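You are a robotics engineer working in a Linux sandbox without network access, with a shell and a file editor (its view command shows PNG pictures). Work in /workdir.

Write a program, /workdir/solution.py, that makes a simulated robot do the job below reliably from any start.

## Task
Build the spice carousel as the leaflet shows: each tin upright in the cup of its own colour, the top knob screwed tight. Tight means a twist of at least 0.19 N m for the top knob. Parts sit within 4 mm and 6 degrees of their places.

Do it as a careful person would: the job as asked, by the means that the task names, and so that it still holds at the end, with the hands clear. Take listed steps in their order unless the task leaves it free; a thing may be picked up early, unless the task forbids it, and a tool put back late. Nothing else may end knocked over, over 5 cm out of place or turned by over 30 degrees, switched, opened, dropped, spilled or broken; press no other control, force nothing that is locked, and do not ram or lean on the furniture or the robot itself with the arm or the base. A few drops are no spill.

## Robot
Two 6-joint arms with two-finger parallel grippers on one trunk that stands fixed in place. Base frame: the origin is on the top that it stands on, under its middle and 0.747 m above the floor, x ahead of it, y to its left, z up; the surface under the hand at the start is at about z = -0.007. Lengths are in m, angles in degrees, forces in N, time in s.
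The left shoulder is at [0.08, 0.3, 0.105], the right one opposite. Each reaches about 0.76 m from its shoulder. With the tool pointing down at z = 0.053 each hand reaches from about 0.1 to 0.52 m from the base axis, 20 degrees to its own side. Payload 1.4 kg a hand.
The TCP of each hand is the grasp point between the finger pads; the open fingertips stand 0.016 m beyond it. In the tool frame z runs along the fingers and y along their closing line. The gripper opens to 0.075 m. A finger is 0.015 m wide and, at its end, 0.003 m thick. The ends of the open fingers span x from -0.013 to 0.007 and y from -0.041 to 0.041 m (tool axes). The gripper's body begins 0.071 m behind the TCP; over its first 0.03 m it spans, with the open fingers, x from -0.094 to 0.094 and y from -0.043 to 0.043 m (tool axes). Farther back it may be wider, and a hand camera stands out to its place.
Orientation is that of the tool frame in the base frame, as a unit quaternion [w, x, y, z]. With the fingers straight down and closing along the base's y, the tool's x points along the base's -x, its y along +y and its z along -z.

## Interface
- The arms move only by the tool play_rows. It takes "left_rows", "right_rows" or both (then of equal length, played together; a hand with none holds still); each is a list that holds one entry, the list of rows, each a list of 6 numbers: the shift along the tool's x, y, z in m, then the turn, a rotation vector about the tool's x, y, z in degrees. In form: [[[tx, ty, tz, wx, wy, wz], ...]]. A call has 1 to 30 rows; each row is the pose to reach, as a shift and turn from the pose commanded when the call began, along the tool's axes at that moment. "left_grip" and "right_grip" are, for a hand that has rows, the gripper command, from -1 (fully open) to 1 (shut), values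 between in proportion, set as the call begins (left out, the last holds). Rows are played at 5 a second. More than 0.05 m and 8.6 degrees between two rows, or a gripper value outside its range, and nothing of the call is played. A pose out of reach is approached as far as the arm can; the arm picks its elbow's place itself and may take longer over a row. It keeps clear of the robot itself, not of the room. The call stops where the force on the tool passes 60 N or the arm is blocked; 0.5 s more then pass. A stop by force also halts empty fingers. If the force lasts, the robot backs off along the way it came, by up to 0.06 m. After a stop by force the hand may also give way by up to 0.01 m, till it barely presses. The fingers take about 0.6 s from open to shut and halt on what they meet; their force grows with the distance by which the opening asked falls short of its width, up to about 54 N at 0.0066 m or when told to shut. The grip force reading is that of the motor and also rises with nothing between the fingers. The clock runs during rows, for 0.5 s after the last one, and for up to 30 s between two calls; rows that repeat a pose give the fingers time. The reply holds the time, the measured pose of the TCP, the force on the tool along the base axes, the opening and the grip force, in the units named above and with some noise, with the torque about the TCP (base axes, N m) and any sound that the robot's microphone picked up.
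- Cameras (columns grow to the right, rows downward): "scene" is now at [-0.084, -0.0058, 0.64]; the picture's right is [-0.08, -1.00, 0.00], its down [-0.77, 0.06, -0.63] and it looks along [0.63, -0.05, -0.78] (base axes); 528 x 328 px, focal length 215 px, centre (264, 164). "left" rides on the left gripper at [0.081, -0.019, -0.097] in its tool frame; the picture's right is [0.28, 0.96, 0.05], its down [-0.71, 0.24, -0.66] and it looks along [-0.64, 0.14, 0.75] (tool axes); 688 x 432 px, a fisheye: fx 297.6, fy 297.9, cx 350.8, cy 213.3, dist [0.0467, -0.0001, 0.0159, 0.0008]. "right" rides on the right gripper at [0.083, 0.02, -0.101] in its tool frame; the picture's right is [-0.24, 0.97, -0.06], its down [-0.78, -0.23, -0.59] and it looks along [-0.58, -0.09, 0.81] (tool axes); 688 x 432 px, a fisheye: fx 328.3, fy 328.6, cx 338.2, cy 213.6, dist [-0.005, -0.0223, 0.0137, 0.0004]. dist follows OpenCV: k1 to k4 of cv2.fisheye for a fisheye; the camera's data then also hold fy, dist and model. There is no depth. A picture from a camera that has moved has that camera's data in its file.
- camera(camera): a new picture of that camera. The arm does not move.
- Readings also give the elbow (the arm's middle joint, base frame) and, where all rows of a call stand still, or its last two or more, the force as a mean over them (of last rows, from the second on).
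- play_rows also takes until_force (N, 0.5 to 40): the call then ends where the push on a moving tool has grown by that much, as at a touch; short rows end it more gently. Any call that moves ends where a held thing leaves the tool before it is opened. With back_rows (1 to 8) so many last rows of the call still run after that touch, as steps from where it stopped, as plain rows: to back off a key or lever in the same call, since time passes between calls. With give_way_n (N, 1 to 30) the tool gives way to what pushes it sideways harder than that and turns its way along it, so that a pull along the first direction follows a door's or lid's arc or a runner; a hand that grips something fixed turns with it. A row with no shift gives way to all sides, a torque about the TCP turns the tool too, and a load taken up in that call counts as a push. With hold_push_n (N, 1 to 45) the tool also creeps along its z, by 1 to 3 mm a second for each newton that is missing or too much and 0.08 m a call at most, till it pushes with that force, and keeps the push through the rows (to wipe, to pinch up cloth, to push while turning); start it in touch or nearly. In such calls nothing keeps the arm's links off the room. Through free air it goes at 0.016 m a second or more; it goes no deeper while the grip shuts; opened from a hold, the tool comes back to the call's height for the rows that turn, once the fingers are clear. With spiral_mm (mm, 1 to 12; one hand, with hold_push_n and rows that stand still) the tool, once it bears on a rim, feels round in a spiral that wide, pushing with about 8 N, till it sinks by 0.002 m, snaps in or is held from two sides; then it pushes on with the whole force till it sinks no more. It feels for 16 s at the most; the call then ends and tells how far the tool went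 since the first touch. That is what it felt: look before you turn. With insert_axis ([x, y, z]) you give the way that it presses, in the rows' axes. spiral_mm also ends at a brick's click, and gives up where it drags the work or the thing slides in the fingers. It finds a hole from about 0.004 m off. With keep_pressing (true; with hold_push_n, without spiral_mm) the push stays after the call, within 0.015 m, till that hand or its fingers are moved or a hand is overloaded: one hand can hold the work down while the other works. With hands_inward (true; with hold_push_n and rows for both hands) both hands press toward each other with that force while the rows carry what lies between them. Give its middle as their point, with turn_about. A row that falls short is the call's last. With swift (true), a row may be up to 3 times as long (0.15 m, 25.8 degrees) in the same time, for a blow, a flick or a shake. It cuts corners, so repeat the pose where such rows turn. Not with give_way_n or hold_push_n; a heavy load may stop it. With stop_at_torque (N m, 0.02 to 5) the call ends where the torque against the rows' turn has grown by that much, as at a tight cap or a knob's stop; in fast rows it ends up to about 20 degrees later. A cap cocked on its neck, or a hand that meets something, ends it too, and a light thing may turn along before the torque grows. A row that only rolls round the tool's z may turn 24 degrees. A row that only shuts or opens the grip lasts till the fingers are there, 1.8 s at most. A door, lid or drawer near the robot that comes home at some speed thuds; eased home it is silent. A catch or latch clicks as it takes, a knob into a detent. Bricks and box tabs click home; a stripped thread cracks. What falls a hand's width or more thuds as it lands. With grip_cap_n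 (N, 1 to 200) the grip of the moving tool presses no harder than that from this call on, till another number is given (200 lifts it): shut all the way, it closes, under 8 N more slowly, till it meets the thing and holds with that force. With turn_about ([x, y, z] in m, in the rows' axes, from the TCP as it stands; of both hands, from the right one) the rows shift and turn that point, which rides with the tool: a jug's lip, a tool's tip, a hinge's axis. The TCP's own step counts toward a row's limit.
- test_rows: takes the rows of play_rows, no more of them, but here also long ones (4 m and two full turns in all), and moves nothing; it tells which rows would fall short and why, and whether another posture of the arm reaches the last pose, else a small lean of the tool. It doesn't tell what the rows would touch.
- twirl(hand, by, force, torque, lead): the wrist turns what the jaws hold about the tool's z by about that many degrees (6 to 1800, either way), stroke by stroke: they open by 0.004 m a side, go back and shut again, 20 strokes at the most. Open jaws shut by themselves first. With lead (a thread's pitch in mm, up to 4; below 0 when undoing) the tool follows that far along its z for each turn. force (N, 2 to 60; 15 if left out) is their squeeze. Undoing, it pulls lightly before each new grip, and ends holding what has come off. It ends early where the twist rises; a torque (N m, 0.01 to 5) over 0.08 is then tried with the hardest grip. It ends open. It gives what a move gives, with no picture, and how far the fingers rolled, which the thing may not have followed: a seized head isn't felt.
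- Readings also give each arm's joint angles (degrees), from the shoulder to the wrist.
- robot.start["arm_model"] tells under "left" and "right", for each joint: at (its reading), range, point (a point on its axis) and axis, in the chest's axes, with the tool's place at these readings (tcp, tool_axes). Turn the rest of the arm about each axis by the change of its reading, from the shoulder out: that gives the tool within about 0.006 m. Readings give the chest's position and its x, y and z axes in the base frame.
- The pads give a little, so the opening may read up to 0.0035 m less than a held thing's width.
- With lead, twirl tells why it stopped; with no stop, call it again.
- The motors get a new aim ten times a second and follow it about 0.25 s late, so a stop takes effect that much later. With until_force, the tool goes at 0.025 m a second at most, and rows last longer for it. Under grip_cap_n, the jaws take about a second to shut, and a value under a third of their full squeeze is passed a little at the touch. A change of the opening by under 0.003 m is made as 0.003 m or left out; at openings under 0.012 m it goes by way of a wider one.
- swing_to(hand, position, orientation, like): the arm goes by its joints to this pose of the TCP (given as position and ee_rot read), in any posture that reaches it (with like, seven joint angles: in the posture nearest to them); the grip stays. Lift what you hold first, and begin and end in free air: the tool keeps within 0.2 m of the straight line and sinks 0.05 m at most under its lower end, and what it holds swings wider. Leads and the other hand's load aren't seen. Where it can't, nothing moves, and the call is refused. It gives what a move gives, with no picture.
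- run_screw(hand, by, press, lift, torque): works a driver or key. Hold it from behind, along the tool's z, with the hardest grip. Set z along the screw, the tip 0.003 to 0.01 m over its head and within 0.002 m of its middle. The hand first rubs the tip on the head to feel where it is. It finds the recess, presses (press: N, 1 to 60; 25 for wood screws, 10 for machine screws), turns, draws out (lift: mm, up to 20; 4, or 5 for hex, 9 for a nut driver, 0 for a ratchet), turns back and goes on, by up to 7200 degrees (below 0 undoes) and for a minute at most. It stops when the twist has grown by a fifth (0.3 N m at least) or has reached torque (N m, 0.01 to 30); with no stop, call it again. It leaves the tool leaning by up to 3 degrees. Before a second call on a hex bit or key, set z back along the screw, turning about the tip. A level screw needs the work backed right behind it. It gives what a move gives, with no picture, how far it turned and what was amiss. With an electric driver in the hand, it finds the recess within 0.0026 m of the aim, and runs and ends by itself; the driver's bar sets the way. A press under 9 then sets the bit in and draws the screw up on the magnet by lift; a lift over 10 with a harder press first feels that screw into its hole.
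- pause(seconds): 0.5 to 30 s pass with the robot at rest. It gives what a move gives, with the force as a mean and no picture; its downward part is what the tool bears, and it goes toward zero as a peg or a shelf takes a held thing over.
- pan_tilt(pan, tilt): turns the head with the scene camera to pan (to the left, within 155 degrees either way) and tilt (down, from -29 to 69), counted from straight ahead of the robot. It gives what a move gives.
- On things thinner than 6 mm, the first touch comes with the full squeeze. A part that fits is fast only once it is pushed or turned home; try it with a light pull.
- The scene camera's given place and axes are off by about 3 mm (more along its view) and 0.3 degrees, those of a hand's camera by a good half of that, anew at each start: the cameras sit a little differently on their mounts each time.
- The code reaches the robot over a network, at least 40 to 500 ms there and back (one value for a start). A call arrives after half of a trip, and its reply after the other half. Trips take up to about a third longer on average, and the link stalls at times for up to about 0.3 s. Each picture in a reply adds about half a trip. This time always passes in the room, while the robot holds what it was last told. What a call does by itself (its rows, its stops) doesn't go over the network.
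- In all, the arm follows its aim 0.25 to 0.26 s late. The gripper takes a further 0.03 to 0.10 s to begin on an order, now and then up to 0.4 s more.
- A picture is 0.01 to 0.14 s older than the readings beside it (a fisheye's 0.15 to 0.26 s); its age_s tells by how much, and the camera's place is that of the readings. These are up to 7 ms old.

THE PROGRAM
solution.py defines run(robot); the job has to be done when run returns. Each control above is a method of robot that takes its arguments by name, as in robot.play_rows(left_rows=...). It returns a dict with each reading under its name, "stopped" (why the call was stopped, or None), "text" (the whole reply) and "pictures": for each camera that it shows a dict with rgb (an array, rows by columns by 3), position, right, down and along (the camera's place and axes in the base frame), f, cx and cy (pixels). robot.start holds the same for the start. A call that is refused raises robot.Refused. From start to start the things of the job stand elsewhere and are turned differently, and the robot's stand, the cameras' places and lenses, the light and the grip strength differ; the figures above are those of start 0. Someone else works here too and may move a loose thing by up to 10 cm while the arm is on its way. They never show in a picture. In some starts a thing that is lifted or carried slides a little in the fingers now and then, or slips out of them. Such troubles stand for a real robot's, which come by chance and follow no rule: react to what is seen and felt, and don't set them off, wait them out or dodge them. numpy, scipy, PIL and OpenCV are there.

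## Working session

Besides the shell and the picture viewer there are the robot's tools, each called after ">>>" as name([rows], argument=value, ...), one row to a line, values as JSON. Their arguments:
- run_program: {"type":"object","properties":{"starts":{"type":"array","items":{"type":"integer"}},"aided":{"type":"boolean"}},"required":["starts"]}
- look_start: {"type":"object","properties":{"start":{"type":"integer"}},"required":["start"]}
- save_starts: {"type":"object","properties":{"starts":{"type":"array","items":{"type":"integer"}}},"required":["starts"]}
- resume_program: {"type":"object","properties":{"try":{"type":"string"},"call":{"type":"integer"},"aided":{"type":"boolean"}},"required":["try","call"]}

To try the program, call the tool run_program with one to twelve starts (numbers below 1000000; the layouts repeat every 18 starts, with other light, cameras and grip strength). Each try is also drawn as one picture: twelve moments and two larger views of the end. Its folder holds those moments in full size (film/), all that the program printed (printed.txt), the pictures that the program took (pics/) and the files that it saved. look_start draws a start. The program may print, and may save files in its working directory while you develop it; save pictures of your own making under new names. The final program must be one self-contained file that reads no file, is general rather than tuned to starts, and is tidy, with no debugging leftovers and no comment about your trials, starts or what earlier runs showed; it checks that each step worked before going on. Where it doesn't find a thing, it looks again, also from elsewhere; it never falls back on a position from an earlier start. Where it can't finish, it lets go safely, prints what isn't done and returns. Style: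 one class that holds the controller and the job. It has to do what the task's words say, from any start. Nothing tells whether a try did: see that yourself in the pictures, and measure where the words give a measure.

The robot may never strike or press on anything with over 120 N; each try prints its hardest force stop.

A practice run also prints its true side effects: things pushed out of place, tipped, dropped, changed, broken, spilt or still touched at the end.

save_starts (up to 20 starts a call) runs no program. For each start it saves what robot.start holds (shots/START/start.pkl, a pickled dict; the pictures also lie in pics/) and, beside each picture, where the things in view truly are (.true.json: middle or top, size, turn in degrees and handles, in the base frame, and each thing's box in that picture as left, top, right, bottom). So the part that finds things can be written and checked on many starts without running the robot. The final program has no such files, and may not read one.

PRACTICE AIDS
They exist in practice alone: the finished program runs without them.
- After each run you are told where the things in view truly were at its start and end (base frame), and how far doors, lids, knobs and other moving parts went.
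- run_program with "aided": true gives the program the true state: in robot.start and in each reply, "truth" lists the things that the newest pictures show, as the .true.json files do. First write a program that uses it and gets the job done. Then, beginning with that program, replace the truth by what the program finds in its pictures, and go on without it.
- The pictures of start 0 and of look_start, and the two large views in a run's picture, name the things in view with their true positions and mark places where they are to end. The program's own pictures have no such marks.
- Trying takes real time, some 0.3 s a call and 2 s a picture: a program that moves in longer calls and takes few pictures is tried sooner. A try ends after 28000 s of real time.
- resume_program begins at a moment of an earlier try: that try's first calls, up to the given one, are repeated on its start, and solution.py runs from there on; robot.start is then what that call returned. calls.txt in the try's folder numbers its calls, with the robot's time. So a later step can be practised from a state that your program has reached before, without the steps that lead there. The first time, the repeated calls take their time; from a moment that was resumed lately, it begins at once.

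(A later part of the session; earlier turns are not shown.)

```bash
cd /workdir && cat src/c_motion.py src/d_track.py src/e_find.py
```

```text
    # ------------------------------------------------------------ moving

    def read(self, reply):
        self.reply = reply
        for arm in self.arms:
            pose = shift(reply[arm.name + "_position"])
            pose[:3, :3] = Rotation.from_quat(np.roll(reply[arm.name + "_ee_rot"], -1)).as_matrix()
            arm.angles = joint_angles(inv(arm.shoulder) @ pose)
            arm.opening = reply[arm.name + "_gripper_width"]

    def root(self, arm):
        return shift([0, 0, self.state[self.LIFT]]) @ arm.shoulder @ nudge(self.state[arm.root])

    @staticmethod
    def error_terms(angles):
        """What each joint's error grows with: a constant, its angle, and the weight on it."""
        load = np.zeros_like(angles)
        bend = np.cumsum(angles[..., 1:4], -1)
        load[..., 3] = 1.3 * np.cos(bend[..., 2])
        load[..., 2] = load[..., 3] + 5 * np.cos(bend[..., 1] - 0.24)
        load[..., 1] = load[..., 2] + 8.5 * np.sin(bend[..., 0])
        return np.stack([np.ones_like(angles), angles, load], -2)

    def joint_errors(self, arm, angles):
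        return (self.error_terms(angles) * self.state[arm.errors].reshape(3, 6)).sum(-2)

    def links(self, arm, angles):
        """True poses of joints and tool at these readings."""
        root = self.root(arm)
        poses = [root @ pose for pose in chain(angles + self.joint_errors(arm, angles))]
        return poses[:6] + [poses[6] @ nudge(self.state[arm.play])]

    def tool(self, arm):
        return self.links(arm, arm.angles)[6]

    def readings_for(self, arm, aim):
        true = joint_angles(inv(self.root(arm)) @ tool_pose(aim) @ inv(nudge(self.state[arm.play])))
        return true - self.joint_errors(arm, true - self.joint_errors(arm, true))

    @staticmethod
    def leeway(arm, angles):
        """How far the joints are from their limits."""
        return np.nan_to_num(np.minimum(angles - arm.limits[0], arm.limits[1] - angles).min(-1), nan=-1)

    def take_over(self, arm):
        """Commands the pose that the arm is in, so that later rows count from a known pose."""
        arm.sent, arm.trim, arm.push = arm.angles, np.zeros(6), 0
        arm.aim = aim_of(self.tool(arm))
        self.read(self.robot.swing_to(hand=arm.name, position=list(self.reply[arm.name + "_position"]),
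                                      orientation=list(self.reply[arm.name + "_ee_rot"])))

    def play(self, arm, path, **options):
        """Plays joint readings as rows. Tells whether they ran to their end."""
        rows = step_of(inv(chain(arm.sent)[6]) @ chain(path)[6])
        rows[:, 3:] /= DEG
        self.read(self.robot.play_rows(**{arm.name + "_rows": [rows.tolist()]}, **options))
        arm.sent, why = path[-1], self.reply["stopped"]
        if "approached as far" in self.reply["text"]:
            arm.barred.append(arm.angles)
            why = why or "a pose was out of reach"
        if why:
            self.take_over(arm)
            if "torque" not in why:
                raise RuntimeError(why)
        return not why

    def follow(self, arm, aims, pace=1.0, **options):
        """Moves along closely spaced aims, starting and stopping softly, and bears down with the arm's push."""
        path = self.readings_for(arm, aims)
        if self.leeway(arm, path).min() < -DEG:
            raise RuntimeError("a pose is out of reach")
        heights = (chain(path[:, None] + 1e-4 * np.eye(7, 6))[6] @ PAD)[..., 2, 3]
        levers = (heights[:, :6] - heights[:, 6:]) / 1e-4
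        path = np.vstack([arm.sent, np.clip(path + arm.trim - arm.push * levers / STIFFNESS, *arm.limits)])
        poses = chain(path)[6]
        steps = step_of(inv(poses[:-1]) @ poses[1:])
        rows = np.maximum(norm(steps[:, :3], axis=1) / 0.03, norm(steps[:, 3:], axis=1) / (6.2 * DEG)) / pace
        rows = np.r_[0, np.cumsum(rows + 1e-6)]
        calls = int(np.ceil(rows[-1] / 27))
        time = np.linspace(0, 1, int(np.ceil(rows[-1] / calls + 0.7)) + 1)[1:]
        eased = np.r_[np.interp(time, (0, 0.1, 0.2, 0.8, 0.9, 1), (0, 0.03, 0.12, 0.88, 0.97, 1)), 1]
        arm.aim = aims[-1]
        for call in range(calls):
            at = (call + eased) * rows[-1] / calls
            if not self.play(arm, np.stack([np.interp(at, rows, joint) for joint in path.T], 1), **options):
                return False
        return True

    def slide(self, arm, aim, pace=0.5, **options):
        """Moves in a straight line."""
        way = aim - arm.aim
        way[3] = wrap(way[3])
        return self.follow(arm, arm.aim + np.linspace(0, 1, 25)[1:, None] * way, pace, **options)

    def lag(self, arm):
        """Where the pads are, from where they should be."""
        return (self.tool(arm) @ PAD)[:3, 3] - arm.aim[:3]

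    def creep(self, arm, aim, heights, within):
        """Comes down over an aim by steps, and trims the command for what the soft joints fall short."""
        for step in range(len(heights) + 6):
            if step >= len(heights) and norm(self.lag(arm) * [1, 1, 0.6]) < within:
                return
            arm.trim = np.clip(arm.trim + 0.7 * (self.readings_for(arm, arm.aim) - arm.angles), -3 * DEG, 3 * DEG)
            self.slide(arm, raised(aim, heights[min(step, len(heights) - 1)]), 0.3)

    def set_jaws(self, arm, opening, force=200):
        grip = float(np.clip(1 - 2 * opening / FULL_OPENING, -1, 1))
        self.play(arm, arm.sent[None], grip_cap_n=force, **{arm.name + "_grip": grip})

    @staticmethod
    def polar_aim(arm, bearing, reach, height, yaw, pitch):
        """An aim as seen from the shoulder; angles in degrees, counted toward the arm's own side."""
        bearing, yaw = arm.side * bearing * DEG, arm.side * yaw * DEG
        x, y = arm.shoulder[:2, 3] + reach * np.array([np.cos(bearing), np.sin(bearing)])
        return np.array([x, y, height, bearing + yaw, pitch * DEG, 0])

    @staticmethod
    def to_polar(arm, aim):
        x, y = np.moveaxis(aim[..., :2] - arm.shoulder[:2, 3], -1, 0)
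        polar = aim.copy()
        polar[..., 0], polar[..., 1] = np.arctan2(y, x), np.hypot(x, y)
        polar[..., 3] = wrap(aim[..., 3] - polar[..., 0])
        return polar

    @staticmethod
    def from_polar(arm, polar):
        aim = polar.copy()
        aim[..., 0] = arm.shoulder[0, 3] + polar[..., 1] * np.cos(polar[..., 0])
        aim[..., 1] = arm.shoulder[1, 3] + polar[..., 1] * np.sin(polar[..., 0])
        aim[..., 3] += polar[..., 0]
        return aim

    # ------------------------------------------------------------ what is known of the parts

    @property
    def size(self):
        return self.state[self.SIZE]

    def known(self):
        return [part for part in self.parts.values() if part.pose is not None]

    def frame_of(self, holder):
        """The pose of the table (None), of an arm's tool or of a part."""
        if holder is None:
            return np.eye(4)
        return self.frame_of(holder.holder) @ holder.pose if holder.name in self.parts else self.tool(holder)

    def scaled(self, part):
        """Takes a part's nominal shape to where it is."""
        return self.frame_of(part) @ np.diag([self.size] * 3 + [1])

    def place_of(self, part, height=0.0):
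        return (self.scaled(part) @ [0, 0, height, 1])[:3]

    def attach(self, part, holder, pose, deviations):
        """Notes that a part has this pose and from now on moves with the holder."""
        part.holder, part.pose = holder, inv(self.frame_of(holder)) @ pose
        self.cov[part.index] = self.cov[:, part.index] = 0
        self.doubt(part, deviations)

    def doubt(self, part, deviations, about=np.eye(4)):
        """Notes that a part may have shifted and turned by these deviations, in a frame of its own."""
        self.cov[part.index, part.index] += adjoint(about) * deviations ** 2 @ adjoint(about).T

    def influence(self, thing):
        """How the state moves a part, an arm's tool or the head, as steps in the table's axes."""
        if thing is not None and thing.name in self.parts:
            result = self.influence(thing.holder)
            result[:, thing.index] = adjoint(self.frame_of(thing))
            return result
        result = np.zeros((6, len(self.state)))
        result[2, self.LIFT] = thing is not None
        if thing is self.head:
            result[:, thing.play] = adjoint(thing.mount)
        elif thing is not None:
            links = self.links(thing, thing.angles)
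            joints = np.stack([adjoint(pose)[:, 3 + axis] for pose, (_, axis) in zip(links, LINKS)], 1)
            result[:, thing.errors] = (joints[:, None] * self.error_terms(thing.angles)).reshape(6, -1)
            result[:, thing.root], result[:, thing.play] = adjoint(self.root(thing)), adjoint(links[6])
        return result

    def eye(self, camera):
        if camera is self.head:
            stand = shift([0, 0, self.state[self.LIFT]]) @ camera.mount @ nudge(self.state[camera.play])
        else:
            stand = self.tool(camera) @ camera.mount
        return stand @ nudge(self.state[camera.lens])

    def relative_influence(self, view, part):
        """How the state moves a part (or the table) against a camera, and changes its size."""
        result = self.influence(part) - self.influence(view.camera)
        result[:, view.camera.lens] = -adjoint(view.pose)
        return np.vstack([result, np.eye(1, len(self.state), self.SIZE)])

    def arm_balls(self, arm, links, opening):
        """Balls that fill the upper arm, the forearm with the wrist, and the hand."""
        return [np.concatenate([moved(pose, balls[:, :3]), 0 * pose[..., None, 3, 3:] + balls[:, 3:]], -1)
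                for pose, balls in ((links[1], UPPER_ARM), (links[2], FOREARM), (links[3], WRIST),
                                    (links[6], hand_balls(opening, arm.mount[:3, 3])))]

    def robot_balls(self, camera):
        """Balls that cover what the robot hides from a camera."""
        return np.vstack([MAST] + [balls + [0, 0, 0, 0.008 * (camera is self.head)] for arm in self.arms
                                   for balls in self.arm_balls(arm, self.links(arm, arm.angles), arm.opening)])

    # ------------------------------------------------------------ measuring in pictures

    def picture(self, camera):
        picture = self.robot.camera(camera=camera.name)["pictures"][camera.name]
        if camera is self.head:
            camera.mount, kept = camera_pose(picture), 0
        else:
            camera.angles = joint_angles(inv(camera.shoulder) @ camera_pose(picture) @ inv(camera.mount))
            kept = 0.85 * np.exp(-norm(camera.angles - camera.looked) / (50 * DEG))
            camera.looked = camera.angles
        self.state[camera.play] *= kept
        self.cov[camera.play] *= kept
        self.cov[:, camera.play] *= kept
        self.cov[camera.play, camera.play] += (1 - kept ** 2) * np.diag(self.PLAY ** 2)
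        rgb = picture["rgb"].astype(np.float32)
        rows, columns = np.indices(rgb.shape[:2])
        frame = np.hypot(columns - picture["cx"], rows - picture["cy"]) < (1.0 if "dist" in picture else 9) * picture["f"]
        view = SimpleNamespace(camera=camera, picture=picture, rgb=rgb, grain=grain_of(rgb), pose=self.eye(camera),
                               frame=ndimage.binary_erosion(frame, iterations=4).astype(np.float32), match={},
                               missing=[], balls=self.robot_balls(camera))
        table = grid(np.arange(0.1, 0.52, 0.015), np.arange(-0.34, 0.54, 0.015), [0])
        table = pixels(view, table[self.in_sight(view, table, None)])
        view.ground = np.median(sample(rgb, table) if len(table) > 30 else rgb[frame] / 2, axis=0)
        return view

    def in_sight(self, view, points, part):
        """Which of a part's points neither the picture's border, the robot nor another part hides."""
        seen = sample(view.frame, pixels(view, points)) > 0.5
        if not seen.any():
            return seen
        eye = view.pose[:3, 3]
        ray, balls = points - eye, view.balls[:, :3] - eye
        length = norm(ray, axis=1)[:, None]
        along = ray / length @ balls.T
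        seen &= ~((along > 0) & (along < length) & ((balls ** 2).sum(1) - along ** 2 < view.balls[:, 3] ** 2)).any(1)
        for other in self.known():
            if other is not part:
                local = moved(inv(self.scaled(other)), np.vstack([eye, points]))
                seen &= ~behind(local[0], local[1:], SHAPES[other.kind].core, 0.3 * MM)
        return seen

    def edges_of(self, view, part, change=np.eye(4)):
        """The edge points of a part that show after a change of its pose, their tangents, and their share."""
        pose = self.scaled(part)
        points, tangents = outline(SHAPES[part.kind], (inv(change @ pose) @ view.pose)[:3, 3])
        points = moved(pose, points)
        seen = self.in_sight(view, points, part) & (sample(view.frame, pixels(view, moved(change, points))) > 0.5)
        return points[seen], tangents[seen] @ pose[:3, :3].T, seen.mean()

    @staticmethod
    def slopes(view, points, origin):
        """How the pixels of these points move with a step (6) and with the size about the origin (1)."""
        slope = np.stack([pixels(view, points + 1e-5 * axis) - pixels(view, points) for axis in np.eye(3)], -1) / 1e-5
        return np.concatenate([slope, np.cross(points[:, None], slope), slope @ (points - origin)[..., None]], -1)

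    def align(self, view, points, tangents, cov):
        """Searches the likely steps for the one that lays these edges best on the picture's."""
        every = len(points) // 160 + 1
        points, tangents = points[::every], tangents[::every]
        about = shift(points.mean(0))
        values, vectors = np.linalg.eigh(cov[:6, :6])
        root = vectors * np.sqrt(np.maximum(values, 0))
        at, normals = pixels_and_normals(view, points, tangents)
        effect = (normals[..., None] * self.slopes(view, points, points)[..., :6]).sum(1) @ root
        _, reach, ways = np.linalg.svd(effect / np.sqrt(len(points)), full_matrices=False)
        if reach[0] < 0.6:
            return np.eye(4)
        root = adjoint(inv(about)) @ root @ ways.T
        best, blur = np.zeros((1, 6)), np.clip(reach[0] / 3, 1, 3.5)
        count = int(np.clip(60 * np.prod(np.maximum(reach / blur, 1)), 150, 2500))
        for width, blur in ((1e3, blur), (1.5 * blur, blur), (blur, (blur + 1) / 2), (1.2, 1), (0.6, 0.7)):
            noise = self.random.normal(0, np.minimum(width / (reach + 1e-9), 1.5 if width > 100 else 0.4), (count, 6))
            tries = np.vstack([best, best[np.arange(count) % len(best)] + noise])
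            poses = about @ nudge(tries @ root.T) @ inv(about)
            score = agreement(cv2.GaussianBlur(view.grain, (0, 0), blur), *pixels_and_normals(
                view, moved(poses, points), tangents @ poses[:, :3, :3].transpose(0, 2, 1)))
            order = np.argsort(0.004 * (tries ** 2).sum(1) - score.mean(1) * np.sqrt(blur))
            best, count = tries[order[:6]], 150
        return poses[order[0]]

    def fit(self, view, part, common):
        """Fits a part's outline. Gives the match and linear equations for the state, or None if hidden."""
        points, tangents, share = self.edges_of(view, part)
        if share < 0.15 or len(points) < 24:
            return None
        influence = self.relative_influence(view, part)
        cov = influence @ self.cov @ influence.T
        if common is None:
            pose = self.align(view, points, tangents, cov)
        else:
            pose = self.align(view, moved(common, points), tangents, np.diag(spread(2, 1, 0, 0) ** 2)) @ common
        points, tangents, share = self.edges_of(view, part, pose)
        if len(points) < 20:
            return None
        origin = self.place_of(part)
        about = adjoint(shift(origin))
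        step = np.r_[about @ step_of(shift(-origin) @ pose @ shift(origin)), 0]
        for reach, tolerance in ((3, 1.2), (2, 0.8), (2, 0.5), (1.5, 0.5)):
            pose = shift(origin) @ nudge(inv(about) @ step[:6])
            now = moved(pose, (points - origin) * (1 + step[6] / self.size))
            at, normals = pixels_and_normals(view, now, tangents @ pose[:3, :3].T)
            offset, trust = nearest_edges(view, at, normals, reach)
            slope = (normals[..., None] * self.slopes(view, now, pose[:3, 3])).sum(1)
            crowd = min(np.median(norm(np.diff(at, axis=0), axis=1)) / 5, 1)
            weight = np.sqrt(trust * crowd) / (1 + (offset / tolerance / 2) ** 2) / self.EDGE_NOISE
            rows, wanted = slope * weight[:, None], (offset + slope @ step) * weight
            step = np.linalg.solve(4 * cov @ rows.T @ rows + np.eye(7), 4 * cov @ rows.T @ wanted)
        basis, rows = np.linalg.qr(rows)
        blur = 0.15 * norm(view.pose[:3, 3] - origin) / view.picture["f"] + 0.05 * MM
        bias = np.r_[[blur] * 3, [blur / SHAPES[part.kind].radius] * 4]
        bias = np.c_[rows[:, :6] @ about, rows[:, 6]] * bias
        return SimpleNamespace(part=part, match=agreement(view.grain, at, normals).mean(), rows=rows @ influence,
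                               wanted=basis.T @ wanted, share=share, noise=np.eye(7) + bias @ bias.T)

    def update(self, fits):
        """The Kalman update. Leaves out the fits that contradict the rest, and gives their parts."""
        odd = []
        while fits:
            rows = np.vstack([fit.rows for fit in fits])
            weight = inv(rows @ self.cov @ rows.T + block_diag(*[fit.noise for fit in fits]))
            pull = weight @ np.concatenate([fit.wanted for fit in fits])
            blocks = [slice(7 * k, 7 * k + 7) for k in range(len(fits))]
            surprise = [pull[block] @ np.linalg.solve(weight[block, block], pull[block]) for block in blocks]
            if max(surprise) < self.SURPRISE:
                gain = self.cov @ rows.T
                self.state += gain @ pull
                self.cov -= gain @ weight @ gain.T
                self.cov = (self.cov + self.cov.T) / 2
                break
            odd.append(fits.pop(int(np.argmax(surprise))).part)
        for part in self.parts.values():
            if part.pose is not None:
                part.pose = part.pose @ nudge(self.state[part.index])
            self.state[part.index] = 0
        return odd

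    def measure(self, view, parts, together=False):
        """Updates the state from these parts in a picture, and notes in the view how well they matched.

        With together, they are first searched for as one rigid group. Tells whether most were seen.
        """
        common = None
        if together:
            points, tangents, _ = zip(*[self.edges_of(view, part) for part in parts])
            if sum(map(len, points)) < 60:
                return False
            influence = self.relative_influence(view, parts[0])
            common = self.align(view, np.vstack(points), np.vstack(tangents), influence @ self.cov @ influence.T)
        fits = [fit for fit in (self.fit(view, part, common) for part in parts) if fit]
        good = [fit for fit in fits if fit.match > self.MATCH]
        most = len(good) > 0.6 * len(fits)
        if most or not together:
            view.match.update({fit.part.name: fit.match for fit in fits})
            view.match.update({part.name: 0 for part in self.update(good)})
            view.missing = [fit.part for fit in fits if fit.share > 0.5 and not self.seen(view, fit.part)]
            view.pose, view.balls = self.eye(view.camera), self.robot_balls(view.camera)
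        return most

    def seen(self, view, part):
        return view.match.get(part.name, 0) > self.MATCH

    # ------------------------------------------------------------ finding the parts

    def off_table(self, view):
        """1 where a picture does not have the table's green, which shadows only deepen."""
        colour, ground = tint(cv2.GaussianBlur(view.rgb, (0, 0), 0.8), GROUND), tint(view.ground, GROUND)
        return ((colour[..., 0] > 0.42 * ground[0]) | (abs(colour[..., 1] - ground[1]) > 0.11)).astype(np.float32)

    def unexplained(self, view):
        """1 where a picture shows neither the robot nor a known part."""
        mask = view.frame.copy()
        dome = np.vstack([ring(12), ring(12)[:, [0, 2, 1]], ring(12)[:, [2, 0, 1]]])
        bodies = [ball[:3] + dome * ball[3] for ball in view.balls]
        bodies += [np.vstack([ring(20) * radius + [x, y, z] for z in (foot, top)])
                   for x, y, radius, foot, top in self.obstacles()]
        for points in bodies:
            if moved(inv(view.pose), points)[:, 2].min() > 0.02:
                cv2.fillConvexPoly(mask, cv2.convexHull(pixels(view, points).round().astype(np.int32)), 0)
        return mask

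    def map_table(self, view):
        """Notes where the table is, and where the leaflet or the table's far edge begins."""
        xs, ys = self.MAP
        at = pixels(view, grid(xs, ys, [0])).reshape(len(xs), len(ys), 2)
        self.votes += sample(self.unexplained(view) * (1 - 2 * self.off_table(view)), at)
        beyond = ndimage.median_filter(self.votes - 0.1 * (xs[:, None] > 0.6), 5) < 0
        self.table = ~ndimage.maximum_filter(ndimage.minimum_filter(beyond, (25, 19), mode="nearest"), (25, 19))
        ahead = self.table[xs > 0.35]
        self.front = np.where(ahead[0] & ~ahead[-1], np.maximum(xs[xs > 0.35][ahead.argmin(0)], 0.5), 9)

    def on_table(self, points, margin=0):
        cells = [np.interp(points[:, k], axis, np.arange(len(axis))).round().astype(int)
                 for k, axis in enumerate(self.MAP)]
        return ndimage.minimum_filter(self.table, 2 * margin + 1)[cells[0], cells[1]]

    def sightings(self, view, kind, free, size):
        """The places where a picture's edges look most like this kind of part standing on the table."""
        shape, eye = ROUND_SHAPES[kind], view.pose[:3, 3]
        top = shape.core[shape.core[:, 2].argmax(), 4]
        face = (ring(12) * 0.68 * shape.radius + [0, 0, top]) * size
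        step = 0.003 if shape.radius < 0.05 else 0.004
        places = grid(*[np.arange(axis[0], axis[-1], step) for axis in self.MAP], [0])
        places = places[self.on_table(places)]
        unlike = free * (self.off_table(view) - 0.5)
        places = places[sample(unlike, pixels(view, places[:, None] + face[::2])).sum(1) > 0.9]
        grain = cv2.GaussianBlur(view.grain, (0, 0), 0.5 if view.camera is self.head else 1.5)
        points, tangents = outline(shape, np.array([0.4, 0, 0.5]))
        every = len(points) // 60 + 1 | 1
        poses = shift(places) @ turn(2, np.arctan2(*(eye - places)[:, 1::-1].T))
        at, normals = pixels_and_normals(view, moved(poses, points[::every] * size),
                                         tangents[::every] @ poses[:, :3, :3].transpose(0, 2, 1))
        shown = sample(free, at)
        match = (agreement(grain, at, normals) * shown).mean(1) / (0.7 * shown.mean(1) + 0.3)
        found = []
        while len(found) < 16 and len(match) and match.max() > 0.25:
            best = match.argmax()
            at = pixels(view, places[best] + face)
            found.append(SimpleNamespace(
                kind=kind, pose=poses[best], size=size, match=match[best],
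                colour=np.median(sample(view.rgb, at)[sample(free, at) >= np.median(sample(free, at))], 0),
                spot=eye + (places[best] + [0, 0, 0.7 * top] - eye) * eye[2] / (eye[2] - 0.7 * top)))
            match[norm(places - places[best], axis=1) < 0.025] = 0
        return found

    def find(self, view):
        """Looks in a picture for the parts whose place is not known, the large ones first."""
        for kinds in (["base"], ["large turntable"], ["small turntable"], ["tin", "ball race", "spacer", "knob", "collar"]):
            wanted = [part for part in self.parts.values() if part.pose is None and part.kind in kinds]
            if not wanted:
                continue
            free = self.unexplained(view)
            sizes = (0.94, 0.98, 1.02, 1.06) if self.cov[self.SIZE, self.SIZE] > 0.03 ** 2 else [self.size]
            things = []
            for sighting in sorted((sighting for kind in kinds if any(part.kind == kind for part in wanted)
                                    for size in sizes for sighting in self.sightings(view, kind, free, size)),
                                   key=lambda sighting: -sighting.match):
                sighting.worth = [sighting.match - 0.012 * colour_misfit(view, sighting.colour, part.name) ** 2
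                                  * (part.name not in CUPS) - (part.kind != sighting.kind) for part in wanted]
                same = [thing for thing in things if norm(thing[0].spot - sighting.spot) < 0.03]
                same[0].append(sighting) if same else things.append([sighting])
            worth = np.array([np.max([sighting.worth for sighting in thing], 0) for thing in things])
            worth = np.maximum(worth.reshape(-1, len(wanted)) - self.FOUND, 0)
            for row, column in zip(*linear_sum_assignment(-worth)):
                if worth[row, column] > 0:
                    part, best = wanted[column], max(things[row], key=lambda sighting: sighting.worth[column])
                    self.state[self.SIZE] = best.size
                    self.attach(part, None, best.pose, spread(3, 0, 0, 20 * (part.name in CUPS)))
            wanted = [part for part in wanted if part.pose is not None]
            self.measure(view, wanted)
            for part in wanted:
                if not self.seen(view, part) or part.name in CUPS and not self.name_cups(view, part):
                    part.pose = None

    def name_cups(self, view, turntable):
        """A turntable's outline repeats with each cup: settles its turn by the colours. Tells if that is sure."""
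        places = cup_places(turntable.name)
        turns = turn(2, np.arange(len(places)) * 2 * np.pi / len(places))
        misfit = np.zeros(len(places))
        for k, (name, place) in enumerate(places.items()):
            tin = self.parts[name]
            height = SHAPES["tin"].height / MM if tin.holder is turntable else CUP_HEIGHT
            points = moved(self.scaled(turntable), (place + ring(12) * 15 + [0, 0, height + 1]) * MM)
            points = points[self.in_sight(view, points, None)]
            if len(points) > 5:
                colour = np.median(sample(view.rgb, pixels(view, points)), 0)
                misfit += np.roll([min(colour_misfit(view, colour, other), 9) for other in places], -k)
        best, second = np.argsort(misfit)[:2]
        sure = misfit[second] - misfit[best] > 4
        if sure and best:
            self.attach(turntable, turntable.holder, self.frame_of(turntable) @ inv(turns[best]), spread(2, 0, 0, 2))
        return sure

    def load_of(self, holder):
        """The known parts that a hand or a part carries."""
        return [part for direct in self.known() if direct.holder is holder for part in [direct] + self.load_of(direct)]

    def refit(self, view, part, deviations, about=np.eye(4)):
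        """Searches for a part and its load in a wider range. If they are not there, nothing changes."""
        cov = self.cov.copy()
        self.doubt(part, deviations, about)
        found = self.measure(view, [part] + self.load_of(part), together=True)
        if not found:
            self.cov = cov
        return found

    def glance(self):
        """Takes a scene picture, and follows what has been moved. Tells whether all is as it was."""
        view = self.picture(self.head)
        before = {part.name: self.place_of(part) for part in self.known() if part.holder is None}
        carousel = [self.base] + self.load_of(self.base)
        self.measure(view, self.known())
        missing = view.missing
        for part in missing:
            if part.holder is None and not self.load_of(part):
                if not self.refit(view, part, spread(4, 0, 0, 5 * (part.name in CUPS))) and self.vacated(view, part):
                    part.pose = None
        if len(carousel) > 1 and sum(part.done for part in missing) > sum(self.seen(view, part) for part in carousel):
            self.refit(view, self.base, spread(50, 0, 0, 0))
        if len(self.known()) < len(self.parts):
            self.map_table(view)
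            self.find(view)
        return all(self.parts[name].pose is not None and norm(self.place_of(self.parts[name]) - place) < 0.008
                   for name, place in before.items())

    def vacated(self, view, part):
        """Whether a picture shows bare table where some of a part should be."""
        shape = ROUND_SHAPES[part.kind]
        face = moved(self.scaled(part), ring(16) * 0.7 * shape.radius + [0, 0, shape.core[0, 4]])
        face = face[self.in_sight(view, face, part)]
        return sample(self.off_table(view), pixels(view, face)).sum() < len(face) - 3

    def look(self, arm):
        """Takes a picture with a hand's camera and measures all that it shows."""
        view = self.picture(arm)
        for name in CUPS:
            self.doubt(self.parts[name], spread(0.1, 0, 0.2, 0.7) * self.parts[name].done)
        if arm.aligned:
            self.measure(view, self.known())
        elif sum(self.edges_of(view, part)[2] > 0.6 for part in self.known()) > 3:
            arm.aligned = self.measure(view, self.known(), together=True)
        return view
```

```bash
cd /workdir && cat src/f_plan.py src/h_job.py src/x_debug.py mk.sh
```

```text
    # ------------------------------------------------------------ planning

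    def obstacles(self, without=None):
        """Upright cylinders (x, y, radius, foot, top) around the stand and the parts that are not held."""
        solids = [(x, y, radius, 0, top) for x, y, radius, top in STAND]
        for part in self.load_of(None):
            pose = self.scaled(part)
            for x, y, radius, foot, top in SHAPES[part.kind].hull if part is not without else ():
                ends = moved(pose, np.array([(x, y, foot), (x, y, top)]))
                lean = radius * norm(pose[:2, 2])
                solids.append((*ends.mean(0)[:2], np.hypot(radius * self.size, norm(ends[0, :2] - ends[1, :2]) / 2),
                               ends[:, 2].min() - lean, ends[:, 2].max() + lean))
        return np.array(solids)

    def gap_to_leaflet(self, balls):
        """How far these balls are from the leaflet, which leans back, or from the table's far edge."""
        front = np.interp(balls[..., 1], self.MAP[1], ndimage.minimum_filter1d(self.front, 9))
        return (front + 0.45 * balls[..., 2] - balls[..., 0]) * 0.9 - balls[..., 3]

    def room(self, arm, aims, opening, solids, load=()):
        """For each aim, the least gap between the arm with its load and all else, and the joints' leeway."""
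        angles = self.readings_for(arm, aims)
        leeway, gaps = self.leeway(arm, angles), np.full(len(aims), -1.0)
        reached = leeway > 0
        if not reached.any():
            return gaps, leeway
        links = self.links(arm, angles[reached])
        upper, fore, wrist, hand = self.arm_balls(arm, links, opening)
        for part in load:
            shell = moved(links[6] @ part.pose, SHAPES[part.kind].shell * self.size)
            hand = np.concatenate([hand, np.insert(shell, 3, 0, axis=-1)], 1)
        balls = np.concatenate([hand, wrist, fore, upper[:, 3:]], 1)
        out = np.hypot(balls[..., :1] - solids[:, 0], balls[..., 1:2] - solids[:, 1]) - solids[:, 2]
        up = np.maximum(balls[..., 2:3] - solids[:, 4], solids[:, 3] - balls[..., 2:3])
        gap = np.where((out > 0) & (up > 0), np.hypot(out, up), np.maximum(out, up)) - balls[..., 3:]
        straddled = norm(aims[reached, None, :2] - solids[:, :2], axis=-1) < 0.01
        gap[:, FINGER_BALLS] += straddled[:, None]
        floor = balls[..., 2] - balls[..., 3]
        floor[:, FINGER_BALLS] += 0.015
        gap = np.min([gap.min(2), floor + 0.003, self.gap_to_leaflet(balls)], 0).min(1)
        for others in (upper, MAST[None, :10]):
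            apart = norm(hand[:, :, None, :3] - others[:, None, :, :3], axis=-1)
            gap = np.minimum(gap, (apart - hand[..., 3:] - others[:, None, :, 3]).min((1, 2)))
        gaps[reached] = gap
        for barred in arm.barred:
            gaps = np.minimum(gaps, 0.1 * np.nan_to_num(norm((angles - barred)[:, 1:], axis=1)) - 0.012)
        return gaps, leeway

    def ease(self, arm, aims, heights, opening, solids):
        """How well a hand can go up and down over each aim: 1 is with ease, 0 not at all."""
        gaps, leeway = self.room(arm, raised(aims, np.array(heights)[:, None]).reshape(-1, 6), opening, solids)
        ease = np.minimum(np.minimum(gaps / 0.016, leeway / (12 * DEG)), 1).reshape(len(heights), -1).min(0)
        polar = self.to_polar(arm, aims)
        return ease * (1 - 0.05 * polar[:, 3] ** 2 - 0.8 * np.maximum(polar[:, 1] - 0.4, 0))

    def best_aim(self, arm, part, grip, point, heights, solids=None):
        """The aim with which a hand best holds a part upright on a point, and its ease."""
        aims = holding(grip, point, self.YAWS + self.whim())
        solids = self.obstacles(part) if solids is None else solids
        ease = self.ease(arm, aims, heights, self.width_of(part) + self.SLACK, solids)
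        best = (ease + self.whim(len(aims)) * (ease > self.enough)).argmax()
        return aims[best], ease[best]

    @property
    def enough(self):
        """The ease from which an aim is used. After setbacks, narrower places are tried."""
        return 0.3 / (1 + 0.5 * self.setbacks)

    def whim(self, count=None):
        """Chance that enters a choice after setbacks, so that what has failed is not just repeated."""
        return self.random.uniform(0, 0.15 * np.clip(self.setbacks - 1, 0, 4), count)

    def route(self, arm, aim):
        """Closely spaced aims that lead a hand to this one, clear of everything. A load is carried low."""
        solids, load = self.obstacles(), self.load_of(arm)
        ends = np.array([arm.aim, aim])
        end_gaps, end_leeway = self.room(arm, ends, arm.opening, solids, load)
        heights = (0.08, 0.13, 0.16, 0.2, 0.24, 0.28) if load else (0.28, 0.25, 0.22, 0.18, 0.14)
        for attempt in range(700):
            corners = np.linspace(*self.to_polar(arm, ends), 3)[[0, 0, 1, 2, 2]]
            vias = corners[1:4]
            vias[:, 2] = max(*vias[:, 2], heights[attempt % len(heights)])
            scatter = min(attempt // len(heights) / 25, 1) * np.array([0.2, 0.06, 0.02, 0.5, 0.25, 0])
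            vias += self.random.normal(size=(3, 6)) * scatter
            yaw = np.interp(vias[:, 2], (0.14, 0.21, 0.3), (110, 55, 35)) * DEG
            vias[:, 3] = np.clip(vias[:, 3], -yaw, yaw)
            vias[:, 1] = np.clip(vias[:, 1], 0.15, max(0.52, *corners[::4, 1]))
            pitch = np.interp(vias[:, 2], (0.1, 0.14, 0.21, 0.33), (-50, 0, 22, 50)) * DEG
            vias[:, 4] = np.maximum(vias[:, 4], pitch + 2.5 * np.clip(vias[:, 1] - 0.4, 0, 0.12))
            path = np.stack([np.interp(np.arange(-2, 51) / 12, range(5), column) for column in corners.T], 1)
            path = self.from_polar(arm, ndimage.uniform_filter1d(path, 5, axis=0, mode="nearest"))
            if self.leeway(arm, self.readings_for(arm, path)).min() < min(3 * DEG, 0.9 * end_leeway.min()):
                continue
            away = norm(path[:, None, :3] - ends[:, :3], axis=-1)
            wanted = np.minimum((np.maximum(end_gaps, -0.03) + 0.2 * away - 0.002).min(1), 0.022 - attempt * 1.5e-5)
            if (self.room(arm, path, arm.opening, solids, load)[0] > wanted).all():
                return path[1:]
        raise RuntimeError("there is no free way for the %s hand" % arm.name)

    def travel(self, arm, aim):
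        """Brings a hand to an aim with the other one parked, and looks round before it comes down."""
        self.park(self.right if arm is self.left else self.left)
        path = self.route(arm, aim)
        arm.parked, arm.trim = False, np.zeros(6)
        self.follow(arm, path[:38], 0.8 if self.load_of(arm) else 1)
        self.check_hold(arm)
        if not self.glance():
            raise RuntimeError("something has been moved")
        self.follow(arm, path[38:], 0.8)

    def park(self, arm):
        if not arm.parked:
            arm.trim = np.zeros(6)
            self.follow(arm, self.route(arm, self.polar_aim(arm, 128, 0.47, 0.24, 0, 45)))
            arm.parked = True

    def viewpoint(self, arm, point, distance, side):
        """An aim from which a hand's camera sees a point over the fingers, as near this side as can be, or None."""
        bearing = np.arctan2(*(point - arm.shoulder[:3, 3])[1::-1])
        yaw, pitch, share = grid(np.arange(-90, 91, 15), np.arange(-20, 61, 10), (1, 0.85, 0.7, 0.55)).T
        aims = np.c_[np.zeros((len(yaw), 3)), bearing + yaw * DEG, pitch * DEG, 0 * yaw]
        sight = np.outer(share * distance, [0, -0.28, 1])
        aims[:, :3] = point - moved(tool_pose(aims) @ arm.mount, sight[:, None])[:, 0]
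        gaps, leeway = self.room(arm, aims, FULL_OPENING, self.obstacles())
        free = (gaps > 0.035) & (leeway > 6 * DEG)
        return aims[free][(abs(yaw - side) - 70 * share + 0.1 * abs(pitch - 30))[free].argmin()] if free.any() else None

    def free_spots(self, part):
        """Places on the table where a part can be set down, the best first."""
        spots = grid(*[axis[::2] for axis in self.MAP], [0])
        spots = spots[self.on_table(spots, 7) & (spots[:, 0] > 0.1)]
        radius = SHAPES[part.kind].radius * self.size
        solids = np.vstack([self.obstacles(part), self.carousel()])
        gap = (norm(spots[:, None, :2] - solids[:, :2], axis=-1) - solids[:, 2]).min(1)
        gap = np.minimum(gap, self.gap_to_leaflet(np.insert(spots, 3, 0, axis=1))) - radius
        worth = np.minimum(gap, 0.06) - 0.03 * norm(spots - self.place_of(part), axis=1)
        return spots[np.argsort(-worth)][gap[np.argsort(-worth)] > 0.018]

    def carousel(self):
        """The cylinder that the large turntable fills with its tins."""
        return np.r_[self.place_of(self.base)[:2], self.size * np.array([SHAPES["large turntable"].radius, 0, 0.093])]

    # ------------------------------------------------------------ the job

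    def all_found(self):
        return len(self.known()) == len(self.parts)

    def inspect(self, arm, point, distance, side):
        """Looks at a point with a hand's camera from this side (degrees). Gives the picture, or None."""
        aim = self.viewpoint(arm, point, distance, side)
        if aim is None:
            return None
        self.travel(arm, aim)
        view = self.look(arm)
        if arm.aligned:
            self.find(view)
        return view

    def survey(self):
        """Finds all parts with the head's camera, matches the hands' cameras to it, and searches with those."""
        for arm in self.arms:
            self.park(arm)
        for pan in (3, 38, -35):
            self.read(self.robot.pan_tilt(pan=pan, tilt=58))
            self.glance()
        self.read(self.robot.pan_tilt(pan=6, tilt=56))
        if len(self.known()) < 4:
            raise RuntimeError("the parts can't be found")
        for arm in self.arms[::-1]:
            if not arm.aligned:
                foot = arm.shoulder[:3, 3] * [1, 1, 0]
                way = np.mean([self.place_of(part) for part in self.known()], 0) - foot
                for bearing, side in ((0, 0), (-20, 25), (25, -25)):
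                    self.inspect(arm, foot + turn(2, bearing * DEG)[:3, :3] @ way * 0.36 / norm(way), 0.33, side)
        points = grid((0.05, 0.22, 0.45), np.arange(-0.54, 0.7, 0.2), [0])
        hidden = grid(*self.MAP, [0])[self.votes.ravel() == 0]
        for point in sorted(points, key=lambda point: -(norm(hidden - point, axis=1) < 0.1).sum()):
            if not self.all_found():
                self.inspect(self.left if point[1] > 0 else self.right, point, 0.3, 0)

    def due(self):
        return next((self.parts[name] for name in ORDER if not self.parts[name].done), None)

    def arms_for(self, part):
        if part.name != "knob":
            return self.arms
        return [max(self.arms, key=lambda arm: np.ptp(self.strokes(arm, 38 * DEG)) + 0.01 * arm.side)]

    def in_the_way(self):
        """A part that stands so near the post that the large turntable would touch it or shut it in."""
        carousel = self.carousel()
        for part in self.known():
            if part.holder is None and part.name in ORDER[2:] and self.due().name == "large turntable":
                gap = norm(self.place_of(part)[:2] - carousel[:2]) - carousel[2] - SHAPES[part.kind].radius * self.size
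                if gap < 0.009 or gap < 0.04 and not self.plan_pick(
                        part, self.arms, GRIPS["tin"][3], solids=np.vstack([self.obstacles(part), carousel])):
                    return part
        return None

    def fetch(self, part):
        """Picks a part up, if it can with a grip that also suits its seat."""
        plan = self.due() is part and self.plan_pick(part, self.arms_for(part), GRIPS[part.kind][3], onward=True)
        if plan and part.name in STACK and norm(plan[0].post_seen_at - self.place_of(self.base)) > 0.008:
            for side in (-50, 50):
                self.inspect(plan[0], self.place_of(self.base, 0.11), 0.25, side)
            plan[0].post_seen_at = self.place_of(self.base)
            return
        pitches = (50, 54, 56) if self.on_post(part) else GRIPS["tin"][3] + (-10, -20, -30, -38, 54)
        plan = plan or self.plan_pick(part, self.arms, pitches)
        if not plan:
            raise RuntimeError("no hand can reach the %s" % part.name)
        self.pick(plan[0], part, plan[1])

    def review(self, part):
        """Looks from all sides at a part that was let go on the carousel, and takes it anew unless it sits right."""
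        self.doubt(part, spread(part.kind == "tin", 2, 2, 2))
        sightings = 0
        for arm in sorted(self.arms, key=lambda arm: arm.parked):
            for side in (-40, 40, 0):
                if sightings < 2:
                    view = self.inspect(arm, self.place_of(part), 0.22, side)
                    sightings += bool(view and self.spot_seated(view, part))
        part.done = sightings > 0 and self.sits_right(part) and (self.tight or part.name != "knob")
        if not sightings:
            part.pose = part.holder = None
        elif not part.done:
            self.fetch(part)

    def deliver(self, arm, part):
        """Brings the held part to its seat, or sets it down if it is not due or the grip does not serve."""
        self.check_hold(arm)
        if self.on_post(part):
            return self.bring_home(arm, part)
        grip = aim_of(inv(part.pose))
        part.tries += 1
        serves = part.tries < 4 and abs(grip[4] / DEG - np.array(GRIPS[part.kind][3])).min() < 12
        if serves and self.due() is part and not self.in_the_way():
            aim, ease = self.seat_aim(arm, part, grip)
            if ease > 0.6 * self.enough:
                return self.insert(arm, part, aim)
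        self.set_down(arm, part)

    def step(self):
        """Does the next thing that is needed."""
        due = self.due()
        for arm in self.arms:
            for part in self.load_of(arm):
                return self.deliver(arm, part)
        if due.holder:
            self.review(due)
        elif self.all_found() and self.left.aligned and self.right.aligned:
            self.fetch(self.in_the_way() or due)
        else:
            self.survey()
            if not self.all_found():
                if due.pose is None and due.tries:
                    self.attach(due, self.seat_of(due).holder, shift(self.seat_of(due).point), np.zeros(6))
                raise RuntimeError("not all parts can be found")

    def withdraw(self):
        """Sets down what is held and takes the hands out of the way."""
        for arm in self.arms:
            self.check_hold(arm)
            for part in self.load_of(arm):
                if self.on_post(part):
                    self.leave_in_seat(part)
                    self.let_go(arm, part)
                else:
                    self.set_down(arm, part)
            self.park(arm)

    def attempt(self, action):
        try:
            action()
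        except (RuntimeError, self.robot.Refused) as trouble:
            self.setbacks += 1
            print("Trying again:", trouble)

    def rise(self):
        for arm in self.arms:
            self.take_over(arm)
            self.slide(arm, self.polar_aim(arm, 0, 0.4, 0.3, 0, 48), 1)

    def build(self):
        self.rise()
        for part in (self.parts[name] for name in ORDER):
            self.setbacks = 0
            for _ in range(30):
                if self.due() is part:
                    self.attempt(self.step)
        for _ in range(6):
            self.attempt(self.withdraw)
        left = [name for name in ORDER if not self.parts[name].done]
        print("Not done: " + ", ".join(left) if left else "The carousel is built.")


def run(robot):
    CarouselBuilder(robot).build()

import pickle,sys,time,traceback,os
np.set_printoptions(suppress=True,linewidth=250,precision=3)
def short(n): return {'carousel base':'base','spacer column':'spacer','brass collar':'collar','top knob':'knob'}.get(n,n.replace(' tin',''))
class Rec:
    def __init__(s,r): s.r=r; s.start=r.start; s.Refused=r.Refused; s.log=[('start',{},s.strip(r.start))]; s.T={}; s.t=0
    def strip(s,r): return {**r,'pictures':{k:{a:b for a,b in v.items() if a!='rgb'} for k,v in r.get('pictures',{}).items()}}
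    def __getattr__(s,n):
        def f(**k):
            r=getattr(s.r,n)(**k); s.log.append((n,k,s.strip(r))); s.t=r.get('time',s.t)
            if r.get('truth') is not None: s.T={short(t['name']):t for t in r['truth']}
            if r.get('heard'): print('!! HEARD',r['heard'])
            if r.get('stopped'): print('!! STOP',r['stopped'])
            return r
        return f
def mm(v,d=1): return '('+' '.join('%.*f'%(d,x*1000) for x in np.ravel(v))+')'
def fa(a): return mm(a[:3],0)+mm(a[3:]/DEG/1000,0)
def say(s,*a): print('%4d %4.0f'%(len(s.robot.log)-1,s.robot.t),*a,flush=True)
def terr(s,p):
    t=s.robot.T.get(p.name)
    if t is None or p.pose is None: return ''
    e=s.place_of(p,SHAPES[p.kind].height/2)-[0,0,s.state[1]]-t['centre']
    return 'E'+mm(e)+'t%s'%t['tilt']
def trel(s,p):
    T=s.robot.T; h=s.seat_of(p).holder
    if p.name not in T or h.name not in T: return ''
    c=np.array(T[h.name]['centre'])
    if p.kind=='tin': c=c+turn(2,(T[h.name]['yaw']+(30 if h.name[0]=='l' else 45))*DEG)[:3,:3]@cup_places(h.name)[p.name]*MM*s.size
    return 'TRUE'+mm((T[p.name]['centre']-c)[:2])+'t%s'%T[p.name]['tilt']
def hook(name,pre=None,post=None):
    if not hasattr(CarouselBuilder,name): return
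    f=getattr(CarouselBuilder,name)
    def g(s,*a,**k):
        try: pre and pre(s,*a,**k)
        except Exception as e: print('hook',name,repr(e))
        r=f(s,*a,**k)
        try: post and post(s,r,*a,**k)
        except Exception as e: print('hook',name,repr(e))
        return r
    setattr(CarouselBuilder,name,g)
def save(s):
    if SAVE: pickle.dump({k:v for k,v in s.__dict__.items() if k not in('robot','reply')},open('st%04d.pkl'%(len(s.robot.log)-1),'wb'))
    say(s,'STEP',s.due().name,'size %.3f'%s.size,'cpu %.0f'%time.process_time())
    if s.due().name==UNTIL: raise KeyboardInterrupt
def inhand(s,p): return fa(aim_of(inv(p.pose@turn(2,aim_of(inv(p.pose))[3]))))
def m_(s,r,v,parts,together=False):
    if together: say(s,'  together',v.camera.name,parts[0].name,r,'%.2f'%v.match.get(parts[0].name,-1))
    elif any(m<=s.MATCH for m in v.match.values()) and VERB: say(s,'  low',v.camera.name,{k:round(float(m),2) for k,m in v.match.items() if m<=s.MATCH},'of',len(v.match))
def pic(s,v,c): G['v']=v
G={}
hook('step',save); hook('measure',None,m_); hook('picture',None,pic)
hook('pick',lambda s,a,p,aim:say(s,' pick',a.name,p.name,fa(aim)),lambda s,r,a,p,aim:say(s,'  held w',mm(a.opening-s.width_of(p)),'lag',mm(s.lag(a))))
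hook('insert',lambda s,a,p,aim:say(s,' insert',a.name,p.name,fa(aim)))
hook('set_down',lambda s,a,p,*x:say(s,' set_down',a.name,p.name))
hook('inspect',lambda s,a,p,*d:say(s,' inspect',a.name,mm(p,0)),lambda s,r,a,p,*d:say(s,'  base',terr(s,s.base),'size %.3f'%s.size))
hook('review',lambda s,p:say(s,' review',p.name))
hook('spot',None,lambda s,r,a,p,*d:(r and (p.done or p is s.base)) or say(s,'  spot',p.name[:6],'%.2f'%G['v'].match.get(p.name,-1),'#%d'%sum(l[0]=='camera' for l in s.robot.log),terr(s,p),inhand(s,p) if p.holder is a.camera else 'off'+mm(s.place_of(p)-s.seat_of(p).point)+'%.1f'%(norm(s.frame_of(p)[:2,2])/DEG) if p.holder else ''))
hook('creep',lambda s,*a:G.update(n=len(s.robot.log)),lambda s,r,a,*x:[say(s,'  creep',len(s.robot.log)-G['n'],'lag',mm(s.lag(a)),trel(s,p)) for p in s.load_of(a)])
def h_(s,r,p):
    if p.holder.name in('left','right') and G.get('h')!=len(s.robot.log):
        G['h']=len(s.robot.log); T=s.robot.T
        say(s,'   h',mm(r),'depth',mm(s.seat_of(p).depth-r),'lag',mm(s.lag(p.holder)),'F',s.reply[p.holder.name+'_ft_force'],*[mm(T[k]['centre'],0)+'t%d'%T[k]['tilt'] for k in(p.name,'base') if k in T])
hook('height_over_seat',None,h_)
hook('wiggle',lambda s,a,*x:say(s,'   wiggle',a.push))
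hook('lean_back',None,lambda s,r,a,p:say(s,'  lean',fa(a.aim),mm(r)))
hook('twist',None,lambda s,r,a:print(r,end=' '))
hook('glance',None,lambda s,r:r or say(s,'  glance: moved; unknown',[n for n,p in s.parts.items() if p.pose is None]))
def run(robot):
  R=Rec(robot); o=sys.stdout; sys.stdout=open('out.txt','w'); t=time.time()
  try:
    if RESUME:
        s=CarouselBuilder.__new__(CarouselBuilder); s.__dict__.update(pickle.load(open(RESUME,'rb'))); s.robot=R; s.reply=R.start
        for a in s.arms: a.__dict__.setdefault('barred',[]); a.__dict__.setdefault('push',0); s.__dict__.setdefault('tight',False)
        CarouselBuilder.rise=lambda s:None
    else: s=CarouselBuilder(R)
    s.build()
  except KeyboardInterrupt: pass
  except BaseException: traceback.print_exc(file=sys.stdout)
  finally:
    print('END real %.0f sim %.0f cpu %.0f'%(time.time()-t,R.t,time.process_time())); pickle.dump(R.log,open('log.pkl','wb')); sys.stdout.close(); sys.stdout=o
def stop_on_trouble(*a,**k):
    __builtins__['print'](*a,**k) if isinstance(__builtins__,dict) else __builtins__.print(*a,**k)
    if a and a[0]=='Trying again:':
        G['tr']=G.get('tr',0)+1
        if G['tr']>=TROUBLES: raise KeyboardInterrupt
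print=stop_on_trouble
#!/bin/sh
# mk.sh [until-part] [resume-pickle] : debug build
cd /workdir; cat src/[a-x]_*.py > solution.py; printf "UNTIL='%s'\nRESUME='%s'\nSAVE=1\nVERB=${VERB:-0}\nTROUBLES=${TR:-99}\n" "$1" "$2" >> solution.py; python -m py_compile solution.py
```

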